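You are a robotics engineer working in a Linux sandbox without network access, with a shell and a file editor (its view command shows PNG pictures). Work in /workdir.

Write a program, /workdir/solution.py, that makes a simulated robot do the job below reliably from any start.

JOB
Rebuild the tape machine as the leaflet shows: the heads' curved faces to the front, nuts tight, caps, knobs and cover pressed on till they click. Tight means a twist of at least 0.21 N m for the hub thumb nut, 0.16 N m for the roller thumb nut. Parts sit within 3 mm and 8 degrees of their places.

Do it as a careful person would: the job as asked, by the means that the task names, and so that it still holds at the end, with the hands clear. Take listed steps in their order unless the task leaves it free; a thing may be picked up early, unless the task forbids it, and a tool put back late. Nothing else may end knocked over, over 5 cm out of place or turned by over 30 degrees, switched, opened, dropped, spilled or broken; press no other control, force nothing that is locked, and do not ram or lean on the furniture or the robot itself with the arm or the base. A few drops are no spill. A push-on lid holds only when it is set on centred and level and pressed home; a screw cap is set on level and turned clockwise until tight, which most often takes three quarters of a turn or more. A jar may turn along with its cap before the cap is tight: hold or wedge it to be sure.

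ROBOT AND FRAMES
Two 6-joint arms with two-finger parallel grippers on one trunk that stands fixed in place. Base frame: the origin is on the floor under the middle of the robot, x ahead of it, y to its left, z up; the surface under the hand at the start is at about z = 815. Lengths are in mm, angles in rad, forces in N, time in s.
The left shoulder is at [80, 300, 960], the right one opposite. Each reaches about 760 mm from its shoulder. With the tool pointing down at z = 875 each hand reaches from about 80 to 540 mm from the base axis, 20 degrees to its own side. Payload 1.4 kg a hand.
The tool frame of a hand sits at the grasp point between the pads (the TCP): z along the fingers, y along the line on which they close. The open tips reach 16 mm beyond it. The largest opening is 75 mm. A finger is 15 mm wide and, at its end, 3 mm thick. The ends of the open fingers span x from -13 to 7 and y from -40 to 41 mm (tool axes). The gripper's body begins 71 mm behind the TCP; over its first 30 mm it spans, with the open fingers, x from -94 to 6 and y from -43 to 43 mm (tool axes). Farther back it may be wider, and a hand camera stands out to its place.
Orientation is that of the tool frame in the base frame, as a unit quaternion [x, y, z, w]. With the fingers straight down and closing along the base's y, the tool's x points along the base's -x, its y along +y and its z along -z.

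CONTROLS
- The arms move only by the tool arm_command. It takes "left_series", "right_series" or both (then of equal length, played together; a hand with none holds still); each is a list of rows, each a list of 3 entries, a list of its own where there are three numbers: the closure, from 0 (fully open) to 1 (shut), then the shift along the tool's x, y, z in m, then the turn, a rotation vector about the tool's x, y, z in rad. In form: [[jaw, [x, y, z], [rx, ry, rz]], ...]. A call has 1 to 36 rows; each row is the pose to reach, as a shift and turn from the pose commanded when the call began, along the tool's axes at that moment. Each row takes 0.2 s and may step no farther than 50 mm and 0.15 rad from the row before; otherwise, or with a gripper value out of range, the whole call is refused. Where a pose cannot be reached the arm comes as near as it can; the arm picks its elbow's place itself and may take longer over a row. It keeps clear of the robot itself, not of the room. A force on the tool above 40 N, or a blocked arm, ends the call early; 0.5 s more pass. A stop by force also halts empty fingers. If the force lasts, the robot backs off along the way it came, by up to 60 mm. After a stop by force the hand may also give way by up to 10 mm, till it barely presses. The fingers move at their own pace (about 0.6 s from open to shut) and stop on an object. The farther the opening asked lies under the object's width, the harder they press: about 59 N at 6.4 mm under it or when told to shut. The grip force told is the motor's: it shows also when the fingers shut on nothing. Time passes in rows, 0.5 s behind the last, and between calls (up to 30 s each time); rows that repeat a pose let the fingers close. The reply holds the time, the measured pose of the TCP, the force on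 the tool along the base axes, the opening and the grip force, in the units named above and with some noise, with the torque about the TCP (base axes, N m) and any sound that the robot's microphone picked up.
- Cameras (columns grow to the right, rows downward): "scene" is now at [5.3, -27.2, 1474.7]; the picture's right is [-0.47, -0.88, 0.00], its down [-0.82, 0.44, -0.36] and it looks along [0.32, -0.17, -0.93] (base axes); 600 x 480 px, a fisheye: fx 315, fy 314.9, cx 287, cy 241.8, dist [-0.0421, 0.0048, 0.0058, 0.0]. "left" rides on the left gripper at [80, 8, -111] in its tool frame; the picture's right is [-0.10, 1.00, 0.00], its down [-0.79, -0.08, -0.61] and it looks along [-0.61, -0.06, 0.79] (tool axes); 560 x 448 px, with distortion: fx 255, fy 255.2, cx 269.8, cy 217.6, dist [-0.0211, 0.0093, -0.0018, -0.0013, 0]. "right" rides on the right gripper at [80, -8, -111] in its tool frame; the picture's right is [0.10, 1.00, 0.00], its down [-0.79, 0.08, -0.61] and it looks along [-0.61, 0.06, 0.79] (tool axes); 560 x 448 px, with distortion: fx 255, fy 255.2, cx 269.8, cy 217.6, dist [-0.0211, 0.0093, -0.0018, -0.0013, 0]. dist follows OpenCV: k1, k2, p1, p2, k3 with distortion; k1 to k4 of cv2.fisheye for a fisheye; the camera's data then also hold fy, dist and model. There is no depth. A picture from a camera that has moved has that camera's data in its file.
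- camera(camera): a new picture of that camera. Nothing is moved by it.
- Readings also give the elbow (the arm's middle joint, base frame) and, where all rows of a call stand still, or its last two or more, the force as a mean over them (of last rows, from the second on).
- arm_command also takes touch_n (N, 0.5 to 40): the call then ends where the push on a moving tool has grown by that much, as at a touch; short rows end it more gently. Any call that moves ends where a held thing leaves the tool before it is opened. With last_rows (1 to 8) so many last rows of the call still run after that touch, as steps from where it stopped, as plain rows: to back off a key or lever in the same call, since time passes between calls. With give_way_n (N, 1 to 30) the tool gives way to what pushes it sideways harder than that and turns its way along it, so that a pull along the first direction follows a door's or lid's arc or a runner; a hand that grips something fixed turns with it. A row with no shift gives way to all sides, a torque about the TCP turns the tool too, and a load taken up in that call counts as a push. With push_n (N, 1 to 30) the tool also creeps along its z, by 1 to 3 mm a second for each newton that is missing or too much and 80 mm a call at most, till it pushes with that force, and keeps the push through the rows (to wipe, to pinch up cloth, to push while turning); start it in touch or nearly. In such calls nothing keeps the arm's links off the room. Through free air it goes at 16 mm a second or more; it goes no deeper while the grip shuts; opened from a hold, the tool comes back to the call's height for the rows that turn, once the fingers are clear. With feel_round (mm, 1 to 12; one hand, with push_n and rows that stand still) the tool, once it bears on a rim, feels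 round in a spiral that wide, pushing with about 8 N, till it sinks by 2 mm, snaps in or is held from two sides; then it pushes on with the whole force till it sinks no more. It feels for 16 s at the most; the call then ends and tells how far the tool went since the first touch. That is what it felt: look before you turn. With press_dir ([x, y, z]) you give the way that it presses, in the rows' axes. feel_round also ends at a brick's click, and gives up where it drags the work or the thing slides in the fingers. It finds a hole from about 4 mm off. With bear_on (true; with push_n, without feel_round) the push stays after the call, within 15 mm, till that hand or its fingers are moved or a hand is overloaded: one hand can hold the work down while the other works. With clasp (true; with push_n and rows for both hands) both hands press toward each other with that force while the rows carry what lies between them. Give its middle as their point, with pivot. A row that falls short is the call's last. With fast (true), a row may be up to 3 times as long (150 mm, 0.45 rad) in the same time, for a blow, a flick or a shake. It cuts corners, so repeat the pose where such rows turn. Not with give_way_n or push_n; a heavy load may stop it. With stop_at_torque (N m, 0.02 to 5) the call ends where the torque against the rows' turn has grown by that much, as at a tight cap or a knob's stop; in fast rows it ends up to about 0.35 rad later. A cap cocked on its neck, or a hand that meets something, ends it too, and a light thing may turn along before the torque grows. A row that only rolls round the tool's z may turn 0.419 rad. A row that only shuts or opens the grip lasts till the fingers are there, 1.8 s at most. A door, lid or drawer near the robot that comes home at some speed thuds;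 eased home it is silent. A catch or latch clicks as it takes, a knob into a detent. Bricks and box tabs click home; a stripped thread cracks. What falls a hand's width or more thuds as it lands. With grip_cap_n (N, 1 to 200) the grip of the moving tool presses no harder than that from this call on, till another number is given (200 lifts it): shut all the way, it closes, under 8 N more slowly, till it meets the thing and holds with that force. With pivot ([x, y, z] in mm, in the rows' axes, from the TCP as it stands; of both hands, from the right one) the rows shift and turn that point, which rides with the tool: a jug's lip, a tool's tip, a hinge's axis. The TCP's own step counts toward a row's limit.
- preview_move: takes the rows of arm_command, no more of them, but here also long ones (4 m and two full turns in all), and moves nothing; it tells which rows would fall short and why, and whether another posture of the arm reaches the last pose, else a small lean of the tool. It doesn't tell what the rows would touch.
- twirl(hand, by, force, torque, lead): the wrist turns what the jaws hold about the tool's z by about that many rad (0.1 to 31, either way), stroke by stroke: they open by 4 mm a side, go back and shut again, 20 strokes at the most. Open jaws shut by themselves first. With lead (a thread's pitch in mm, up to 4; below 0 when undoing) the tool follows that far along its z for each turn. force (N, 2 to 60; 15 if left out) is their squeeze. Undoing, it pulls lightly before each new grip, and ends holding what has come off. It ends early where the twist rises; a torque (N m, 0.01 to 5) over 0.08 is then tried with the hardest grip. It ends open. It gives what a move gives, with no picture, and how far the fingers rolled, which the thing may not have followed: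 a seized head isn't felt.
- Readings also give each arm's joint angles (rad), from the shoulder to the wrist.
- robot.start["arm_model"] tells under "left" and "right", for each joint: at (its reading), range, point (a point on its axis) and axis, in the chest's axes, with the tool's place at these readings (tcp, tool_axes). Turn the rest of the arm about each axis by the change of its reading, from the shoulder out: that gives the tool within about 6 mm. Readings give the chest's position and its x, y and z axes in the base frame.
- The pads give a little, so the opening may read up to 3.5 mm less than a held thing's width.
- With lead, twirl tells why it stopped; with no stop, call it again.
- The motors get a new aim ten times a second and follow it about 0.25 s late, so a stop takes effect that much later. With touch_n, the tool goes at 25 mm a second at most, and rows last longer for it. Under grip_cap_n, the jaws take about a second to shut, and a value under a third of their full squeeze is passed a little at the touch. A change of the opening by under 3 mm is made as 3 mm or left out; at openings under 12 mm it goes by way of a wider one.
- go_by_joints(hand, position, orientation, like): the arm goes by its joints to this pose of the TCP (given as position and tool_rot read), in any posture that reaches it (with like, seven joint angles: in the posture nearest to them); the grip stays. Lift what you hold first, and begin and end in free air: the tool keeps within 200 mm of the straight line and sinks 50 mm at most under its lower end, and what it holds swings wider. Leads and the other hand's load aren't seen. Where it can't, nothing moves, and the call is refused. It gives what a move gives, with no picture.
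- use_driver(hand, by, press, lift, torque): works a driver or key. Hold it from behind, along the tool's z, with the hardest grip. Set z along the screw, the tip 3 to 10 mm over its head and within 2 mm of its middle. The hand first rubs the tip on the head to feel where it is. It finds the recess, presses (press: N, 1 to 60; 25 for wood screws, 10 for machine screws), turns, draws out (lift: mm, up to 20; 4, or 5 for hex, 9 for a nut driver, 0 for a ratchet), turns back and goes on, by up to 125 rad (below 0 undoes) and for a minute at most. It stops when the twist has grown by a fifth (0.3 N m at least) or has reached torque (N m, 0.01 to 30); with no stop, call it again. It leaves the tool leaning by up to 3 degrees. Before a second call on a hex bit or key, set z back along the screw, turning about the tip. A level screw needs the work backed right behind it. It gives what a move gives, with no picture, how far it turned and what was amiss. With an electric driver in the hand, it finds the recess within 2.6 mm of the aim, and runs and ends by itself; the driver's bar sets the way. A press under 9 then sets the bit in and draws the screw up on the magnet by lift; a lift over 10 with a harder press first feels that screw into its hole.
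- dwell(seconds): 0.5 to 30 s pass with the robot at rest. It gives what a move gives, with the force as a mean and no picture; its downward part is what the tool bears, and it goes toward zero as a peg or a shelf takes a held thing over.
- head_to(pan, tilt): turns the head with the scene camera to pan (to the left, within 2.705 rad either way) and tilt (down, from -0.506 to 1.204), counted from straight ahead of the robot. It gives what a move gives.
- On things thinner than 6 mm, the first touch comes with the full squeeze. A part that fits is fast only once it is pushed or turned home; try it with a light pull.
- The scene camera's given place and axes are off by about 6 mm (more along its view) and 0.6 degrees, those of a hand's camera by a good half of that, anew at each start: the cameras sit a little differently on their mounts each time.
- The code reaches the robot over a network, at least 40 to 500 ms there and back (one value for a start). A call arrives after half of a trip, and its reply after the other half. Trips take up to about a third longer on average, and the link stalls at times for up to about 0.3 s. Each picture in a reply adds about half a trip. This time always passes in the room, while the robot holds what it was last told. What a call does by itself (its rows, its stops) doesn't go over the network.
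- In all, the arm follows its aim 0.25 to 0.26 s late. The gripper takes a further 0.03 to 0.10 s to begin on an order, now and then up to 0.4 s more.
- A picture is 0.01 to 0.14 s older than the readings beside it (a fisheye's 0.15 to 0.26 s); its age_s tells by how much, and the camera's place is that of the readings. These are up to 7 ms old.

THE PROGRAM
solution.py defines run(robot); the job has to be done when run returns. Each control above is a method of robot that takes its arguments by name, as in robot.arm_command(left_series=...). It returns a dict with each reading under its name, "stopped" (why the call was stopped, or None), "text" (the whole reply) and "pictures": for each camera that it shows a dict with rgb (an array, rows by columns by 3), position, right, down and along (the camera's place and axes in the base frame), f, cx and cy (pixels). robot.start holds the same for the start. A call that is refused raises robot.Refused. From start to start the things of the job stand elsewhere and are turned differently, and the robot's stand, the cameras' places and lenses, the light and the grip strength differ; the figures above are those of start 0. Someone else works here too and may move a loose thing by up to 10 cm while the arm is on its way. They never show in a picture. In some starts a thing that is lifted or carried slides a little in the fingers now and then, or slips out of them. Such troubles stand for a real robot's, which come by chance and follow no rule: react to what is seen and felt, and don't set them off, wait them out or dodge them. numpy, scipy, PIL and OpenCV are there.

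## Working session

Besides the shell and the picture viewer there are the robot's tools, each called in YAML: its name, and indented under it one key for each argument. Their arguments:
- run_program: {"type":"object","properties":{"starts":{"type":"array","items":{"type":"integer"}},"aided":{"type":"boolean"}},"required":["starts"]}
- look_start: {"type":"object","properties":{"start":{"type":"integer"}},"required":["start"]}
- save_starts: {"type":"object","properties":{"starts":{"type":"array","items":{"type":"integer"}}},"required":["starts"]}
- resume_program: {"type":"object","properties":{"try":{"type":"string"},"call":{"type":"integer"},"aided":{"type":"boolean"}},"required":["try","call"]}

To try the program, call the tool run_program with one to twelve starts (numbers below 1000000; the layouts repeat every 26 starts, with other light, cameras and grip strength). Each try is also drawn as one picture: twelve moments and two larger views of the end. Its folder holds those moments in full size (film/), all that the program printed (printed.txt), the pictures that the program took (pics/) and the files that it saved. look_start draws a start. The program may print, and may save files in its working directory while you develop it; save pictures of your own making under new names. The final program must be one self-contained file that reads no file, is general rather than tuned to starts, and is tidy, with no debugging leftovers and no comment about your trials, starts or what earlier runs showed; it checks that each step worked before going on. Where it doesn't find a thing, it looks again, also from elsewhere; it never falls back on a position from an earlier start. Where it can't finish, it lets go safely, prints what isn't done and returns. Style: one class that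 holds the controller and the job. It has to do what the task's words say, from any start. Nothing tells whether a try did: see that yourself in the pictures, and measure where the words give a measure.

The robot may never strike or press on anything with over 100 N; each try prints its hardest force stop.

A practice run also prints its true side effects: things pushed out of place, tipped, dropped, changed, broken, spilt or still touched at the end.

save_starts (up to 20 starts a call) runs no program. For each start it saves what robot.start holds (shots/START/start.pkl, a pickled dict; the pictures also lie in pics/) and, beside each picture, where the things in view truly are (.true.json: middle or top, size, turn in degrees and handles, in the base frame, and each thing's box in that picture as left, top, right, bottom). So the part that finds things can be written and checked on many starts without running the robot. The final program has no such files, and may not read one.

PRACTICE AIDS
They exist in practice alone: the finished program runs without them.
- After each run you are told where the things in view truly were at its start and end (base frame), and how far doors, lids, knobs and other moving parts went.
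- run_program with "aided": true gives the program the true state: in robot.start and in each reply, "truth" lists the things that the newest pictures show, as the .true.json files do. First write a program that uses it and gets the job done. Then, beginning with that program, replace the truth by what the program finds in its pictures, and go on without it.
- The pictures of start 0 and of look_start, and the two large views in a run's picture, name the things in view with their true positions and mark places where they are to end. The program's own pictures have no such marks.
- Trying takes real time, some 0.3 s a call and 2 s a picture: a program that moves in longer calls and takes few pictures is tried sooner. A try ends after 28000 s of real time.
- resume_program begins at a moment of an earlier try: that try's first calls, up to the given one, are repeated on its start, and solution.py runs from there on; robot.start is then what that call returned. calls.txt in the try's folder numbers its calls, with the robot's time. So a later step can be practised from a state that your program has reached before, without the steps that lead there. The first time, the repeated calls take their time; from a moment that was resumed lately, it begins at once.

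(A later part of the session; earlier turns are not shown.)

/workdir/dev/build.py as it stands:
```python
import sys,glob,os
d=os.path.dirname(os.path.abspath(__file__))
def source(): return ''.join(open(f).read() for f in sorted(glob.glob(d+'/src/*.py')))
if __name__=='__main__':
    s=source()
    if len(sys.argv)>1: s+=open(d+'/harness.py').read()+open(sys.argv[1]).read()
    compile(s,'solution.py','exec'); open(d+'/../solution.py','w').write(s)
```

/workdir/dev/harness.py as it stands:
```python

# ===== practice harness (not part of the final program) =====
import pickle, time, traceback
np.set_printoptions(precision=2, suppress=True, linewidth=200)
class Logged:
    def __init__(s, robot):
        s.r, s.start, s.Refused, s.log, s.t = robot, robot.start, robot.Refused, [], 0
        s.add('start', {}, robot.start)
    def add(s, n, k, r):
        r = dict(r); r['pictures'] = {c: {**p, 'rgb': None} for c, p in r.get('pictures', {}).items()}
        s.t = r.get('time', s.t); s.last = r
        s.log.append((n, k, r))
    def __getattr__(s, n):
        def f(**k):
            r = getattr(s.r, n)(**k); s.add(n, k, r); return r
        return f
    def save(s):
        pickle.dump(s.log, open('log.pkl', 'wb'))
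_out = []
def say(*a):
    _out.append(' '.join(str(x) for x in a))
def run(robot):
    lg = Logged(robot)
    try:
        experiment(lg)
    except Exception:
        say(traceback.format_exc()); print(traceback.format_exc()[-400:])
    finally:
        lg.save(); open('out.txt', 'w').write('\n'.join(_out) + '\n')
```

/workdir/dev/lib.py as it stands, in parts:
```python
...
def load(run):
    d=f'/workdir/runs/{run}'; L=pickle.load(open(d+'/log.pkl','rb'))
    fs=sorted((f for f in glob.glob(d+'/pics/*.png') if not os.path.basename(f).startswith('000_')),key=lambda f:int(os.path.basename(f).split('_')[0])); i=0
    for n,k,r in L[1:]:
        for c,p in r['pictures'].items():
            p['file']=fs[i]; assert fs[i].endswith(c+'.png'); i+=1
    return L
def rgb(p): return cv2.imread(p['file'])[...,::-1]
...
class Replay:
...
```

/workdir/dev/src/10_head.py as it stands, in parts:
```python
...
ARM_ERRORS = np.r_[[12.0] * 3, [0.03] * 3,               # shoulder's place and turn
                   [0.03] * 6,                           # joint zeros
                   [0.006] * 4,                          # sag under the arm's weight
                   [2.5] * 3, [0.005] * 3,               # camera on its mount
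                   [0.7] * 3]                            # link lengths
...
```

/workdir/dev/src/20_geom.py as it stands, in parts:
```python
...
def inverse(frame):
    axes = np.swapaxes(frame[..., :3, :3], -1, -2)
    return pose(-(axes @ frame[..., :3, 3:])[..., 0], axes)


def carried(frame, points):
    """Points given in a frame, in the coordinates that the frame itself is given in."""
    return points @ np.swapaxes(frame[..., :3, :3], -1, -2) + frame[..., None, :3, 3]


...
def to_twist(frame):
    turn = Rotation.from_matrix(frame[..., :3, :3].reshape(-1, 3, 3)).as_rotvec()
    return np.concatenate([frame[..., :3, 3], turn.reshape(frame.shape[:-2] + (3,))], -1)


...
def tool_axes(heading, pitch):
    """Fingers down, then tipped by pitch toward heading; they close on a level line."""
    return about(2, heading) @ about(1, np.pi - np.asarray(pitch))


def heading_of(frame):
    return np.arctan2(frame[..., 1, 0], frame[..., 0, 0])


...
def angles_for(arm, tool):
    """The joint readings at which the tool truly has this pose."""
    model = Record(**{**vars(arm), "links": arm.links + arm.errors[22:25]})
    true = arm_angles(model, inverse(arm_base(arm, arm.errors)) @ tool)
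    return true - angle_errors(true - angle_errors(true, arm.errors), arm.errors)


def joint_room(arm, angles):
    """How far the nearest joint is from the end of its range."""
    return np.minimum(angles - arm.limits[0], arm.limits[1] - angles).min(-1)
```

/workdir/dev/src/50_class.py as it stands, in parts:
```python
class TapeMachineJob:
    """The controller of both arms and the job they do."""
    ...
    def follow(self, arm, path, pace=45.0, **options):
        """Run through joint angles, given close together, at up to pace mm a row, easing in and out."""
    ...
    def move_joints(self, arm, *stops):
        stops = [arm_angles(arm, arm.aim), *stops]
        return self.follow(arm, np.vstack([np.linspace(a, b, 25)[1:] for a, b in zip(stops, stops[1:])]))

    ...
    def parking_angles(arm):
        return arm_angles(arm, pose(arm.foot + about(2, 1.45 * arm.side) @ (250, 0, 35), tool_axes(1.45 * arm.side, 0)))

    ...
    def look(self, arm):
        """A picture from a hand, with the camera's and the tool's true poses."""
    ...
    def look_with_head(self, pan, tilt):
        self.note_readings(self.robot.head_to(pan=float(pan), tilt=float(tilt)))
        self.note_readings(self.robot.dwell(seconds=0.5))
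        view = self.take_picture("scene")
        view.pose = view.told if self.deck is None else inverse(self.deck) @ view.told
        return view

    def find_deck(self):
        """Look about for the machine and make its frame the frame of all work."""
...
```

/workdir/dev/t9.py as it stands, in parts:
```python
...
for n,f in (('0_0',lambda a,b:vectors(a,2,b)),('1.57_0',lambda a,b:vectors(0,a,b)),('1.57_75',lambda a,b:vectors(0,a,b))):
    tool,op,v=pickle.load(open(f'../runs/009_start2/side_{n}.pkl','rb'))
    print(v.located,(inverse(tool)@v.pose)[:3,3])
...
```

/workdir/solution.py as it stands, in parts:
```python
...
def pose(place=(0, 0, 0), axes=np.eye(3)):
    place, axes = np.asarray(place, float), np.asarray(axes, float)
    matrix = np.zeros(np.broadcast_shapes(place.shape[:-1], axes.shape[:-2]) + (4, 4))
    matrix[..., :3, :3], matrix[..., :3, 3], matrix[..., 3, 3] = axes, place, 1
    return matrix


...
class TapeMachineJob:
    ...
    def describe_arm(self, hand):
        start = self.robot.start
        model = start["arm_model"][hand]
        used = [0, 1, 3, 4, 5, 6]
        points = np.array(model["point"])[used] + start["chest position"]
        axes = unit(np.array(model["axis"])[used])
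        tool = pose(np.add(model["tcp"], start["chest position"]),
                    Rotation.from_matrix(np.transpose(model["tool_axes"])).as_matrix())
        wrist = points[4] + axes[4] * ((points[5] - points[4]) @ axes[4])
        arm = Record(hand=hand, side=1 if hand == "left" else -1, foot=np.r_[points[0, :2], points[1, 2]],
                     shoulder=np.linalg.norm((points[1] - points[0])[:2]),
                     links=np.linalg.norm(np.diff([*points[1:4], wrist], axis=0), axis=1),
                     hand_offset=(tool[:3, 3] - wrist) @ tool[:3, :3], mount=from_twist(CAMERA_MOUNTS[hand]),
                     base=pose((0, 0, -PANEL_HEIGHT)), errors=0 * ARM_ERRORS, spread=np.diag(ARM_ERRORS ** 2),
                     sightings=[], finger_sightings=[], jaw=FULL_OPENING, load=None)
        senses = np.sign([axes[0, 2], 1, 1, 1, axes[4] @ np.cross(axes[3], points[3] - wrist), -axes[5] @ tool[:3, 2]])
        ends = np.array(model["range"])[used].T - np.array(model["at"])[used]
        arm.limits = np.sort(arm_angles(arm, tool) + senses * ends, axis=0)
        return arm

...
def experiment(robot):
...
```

View /tmp/m.png

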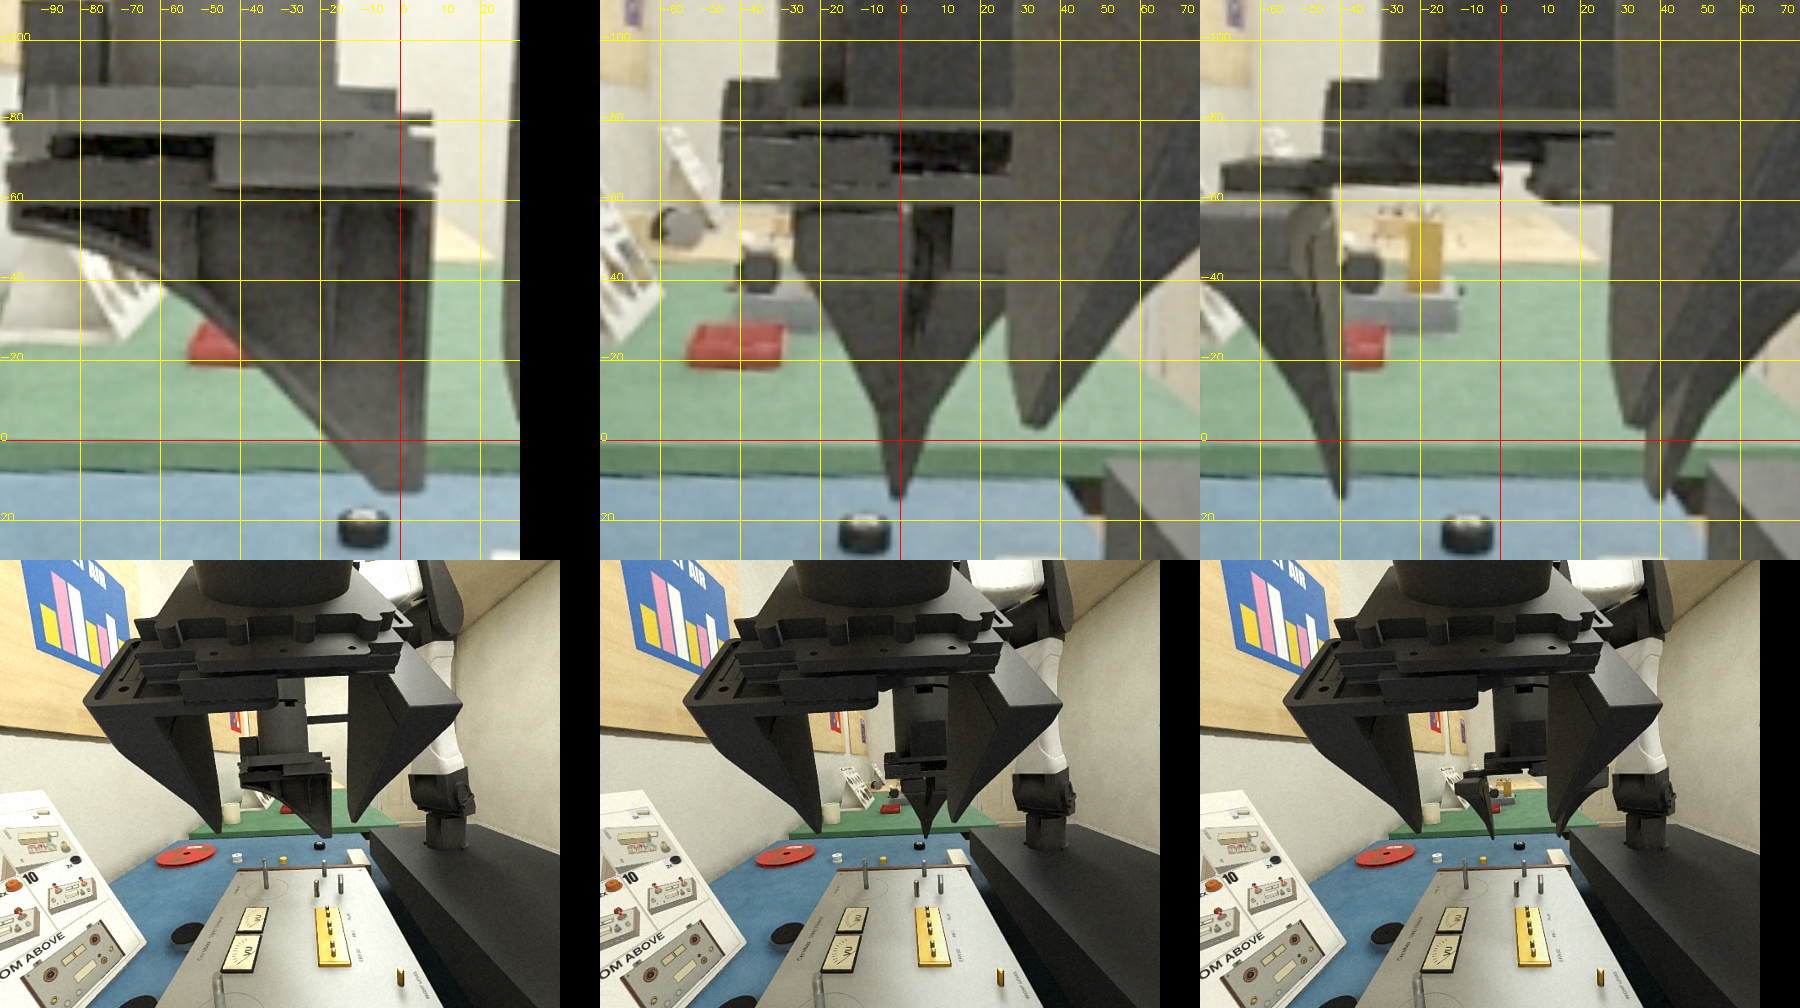

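```bash
cd /workdir/dev
cat > t10.py <<'E'
from lib import *
L=load('009_start2')
def view(p):
    axes = Rotation.from_matrix(np.transpose([p["right"], p["down"], p["along"]])).as_matrix()
    return Record(image=rgb(p).astype(np.float32),pose=pose(p['position'],axes),focal=np.array([p['f'],p['fy']]),centre=np.array([p['cx'],p['cy']]),fisheye=p['model']=='fisheye',distortion=p['dist'])
sc=view([r['pictures']['scene'] for n,k,r in L[1:] if 'scene' in r['pictures']][0])
tool,op,v=pickle.load(open('../runs/009_start2/side_0_0.pkl','rb')); v.pose=pose((325,-125,810))@v.pose
def edge(vw,uvs):
    K=np.array([[vw.focal[0],0,vw.centre[0]],[0,vw.focal[1],vw.centre[1]],[0,0,1]])
    n=(cv2.fisheye.undistortPoints if vw.fisheye else cv2.undistortPoints)(np.array(uvs,float).reshape(-1,1,2),K,vw.distortion).reshape(-1,2)
    return np.c_[n,np.ones(len(n))]@vw.pose[:3,:3].T
a=v.image[::-1,::-1].copy(); 
save('/tmp/m.png',np.hstack([cv2.resize(255*(a[230:,330:]/255)**.5,(960,960)),cv2.resize(sc.image[240:],None,fx=1.5,fy=4)]))
# front edge in the scene picture
g=sc.image; row=[r for r in range(380,470) if g[r,287].max()<85 and g[r:r+8,287].std()<4][0]; d=edge(sc,[(287,row)])[0]
for z in (840,850,860,870,880): print(z,sc.pose[:3,3]+d*(z-sc.pose[2,3])/d[2])
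print(v.pose[:3,3])
pickle.dump((v,),open('/tmp/v.pkl','wb'))
for uv in ((559-372,447-303),(559-559,447-440)):
    d=edge(v,[uv])[0]; print([(z,(v.pose[:3,3]+d*(z-v.pose[2,3])/d[2]).round()) for z in (840,860,880)])
E
python3 t10.py
```

```text
840 [147.67  -0.28 840.  ]
850 [145.87  -0.28 850.  ]
860 [144.06  -0.27 860.  ]
870 [142.26  -0.27 870.  ]
880 [140.45  -0.27 880.  ]
[ 303.8   162.54 1019.66]
[(840, array([ 200., -259.,  840.])), (860, array([ 211., -212.,  860.])), (880, array([ 223., -165.,  880.]))]
[(840, array([133., -11., 840.])), (860, array([152.,   8., 860.])), (880, array([171.,  27., 880.]))]
```

View /tmp/m.png

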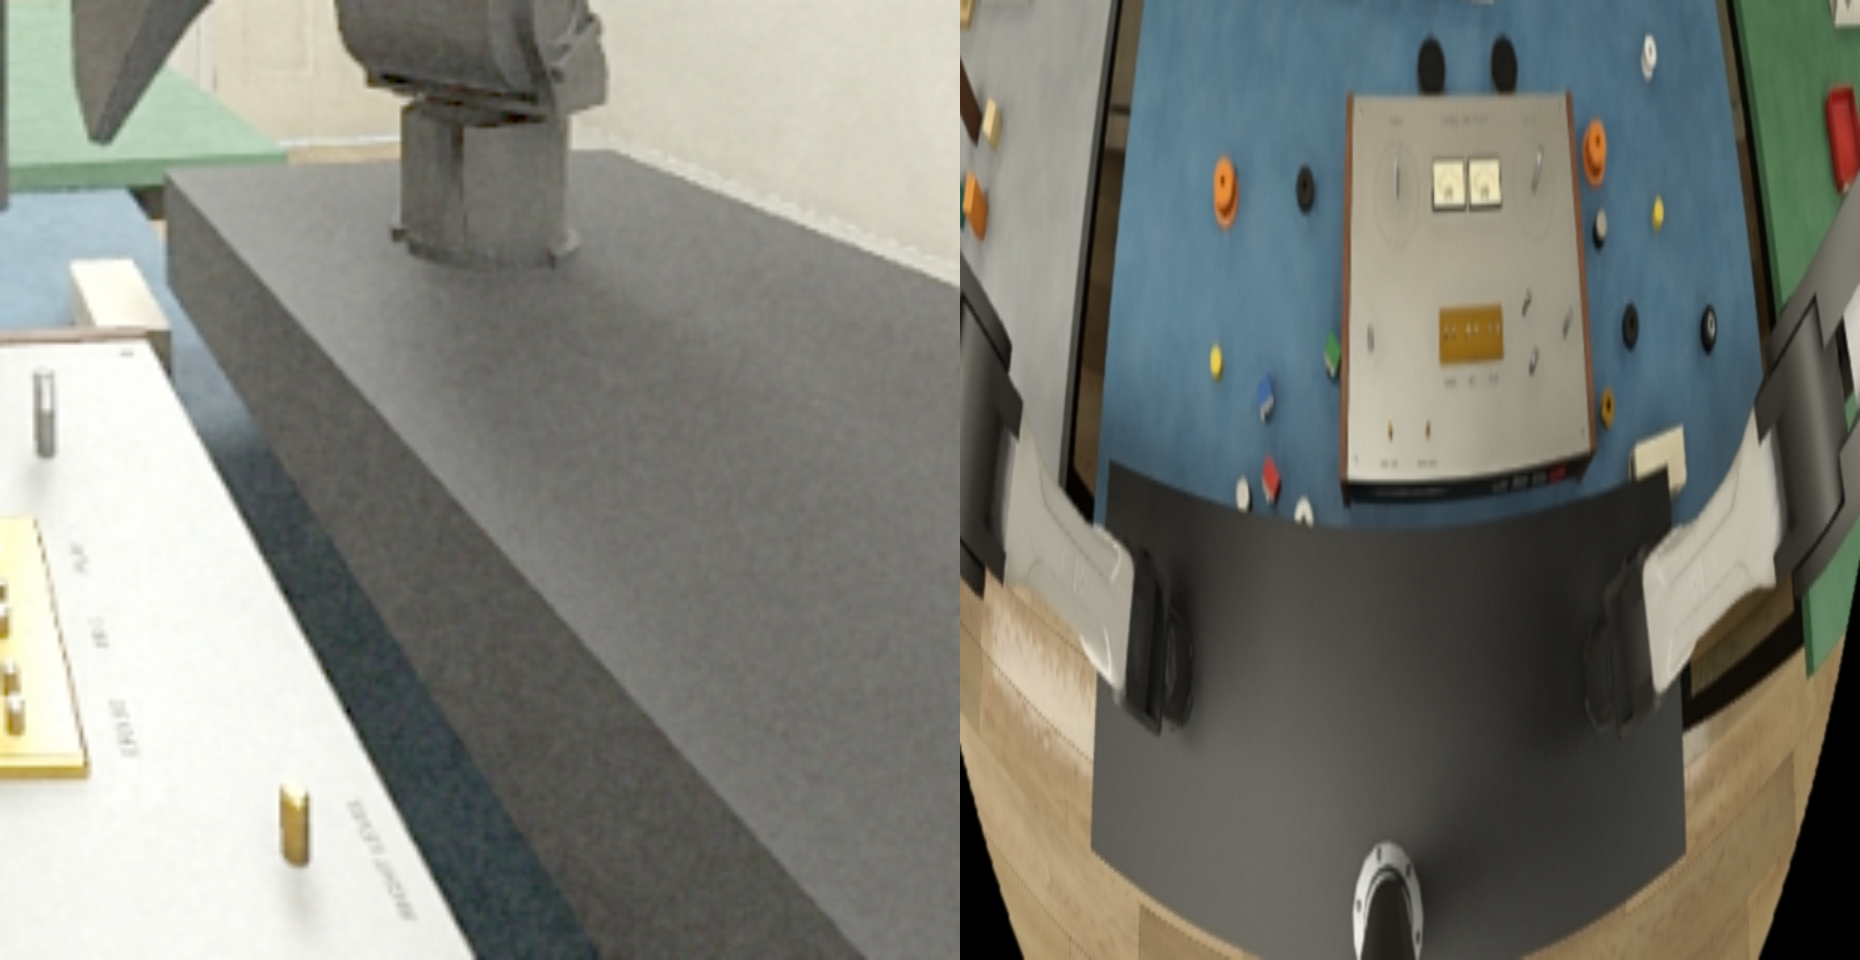

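```bash
cd /workdir/dev
cat > e2.py <<'E'
def experiment(robot):
    J=TapeMachineJob(robot); J.things_in_the_way=lambda v:[]
    for a in J.arms.values(): J.move_joints(a,J.parking_angles(a))
    v=J.find_deck(); say(J.deck[:3,3],heading_of(J.deck))
    for pan in (0.55,-0.55): J.look_with_head(pan,0.95)
    J.look_with_head(0,-0.5)
    for a in J.arms.values():
        f=carried(a.base,a.foot[None])[0]; az=np.arctan2(-f[1],-f[0]); dist=np.hypot(*f[:2])
        for (r,sw,z,pitch,turn),op in zip([(300,0.5*a.side,170,0.0,0),(430,0.45*a.side,150,0.15,0),(430,0,130,0.1,0),(500,az,150,.35,0),(min(dist-30,440),az,110,.1,-.6*a.side),(min(dist-60,400),az,110,-0.1,.6*a.side),(280,az-0.3*a.side,150,-.2,0)],(75,75,75,75,40,0,75)):
            p=np.r_[f[:2]+r*np.array([np.cos(sw),np.sin(sw)]),z]
            for k in range(10):
                q=angles_for(a,pose(p,tool_axes(sw+turn,pitch+k*.06)))
                if joint_room(a,q)>0.03: break
            else: say('unreachable',p); continue
            a.jaw=op
            J.move_joints(a,q); before=J.tool(a)
            v=J.look(a); d=to_twist(inverse(before)@v.tool)
            say(a.hand,robot.t,'pred err',d[:3],d[3:]*57,v.fit and (v.fit.hits,v.fit.seen))
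        say(a.errors/ARM_ERRORS)
        J.move_joints(a,J.parking_angles(a)); J.look(a)
    for pan in (1.3,-1.3): J.look_with_head(pan,0.5)
E
python3 build.py e2.py
```

```text
(no output)
```

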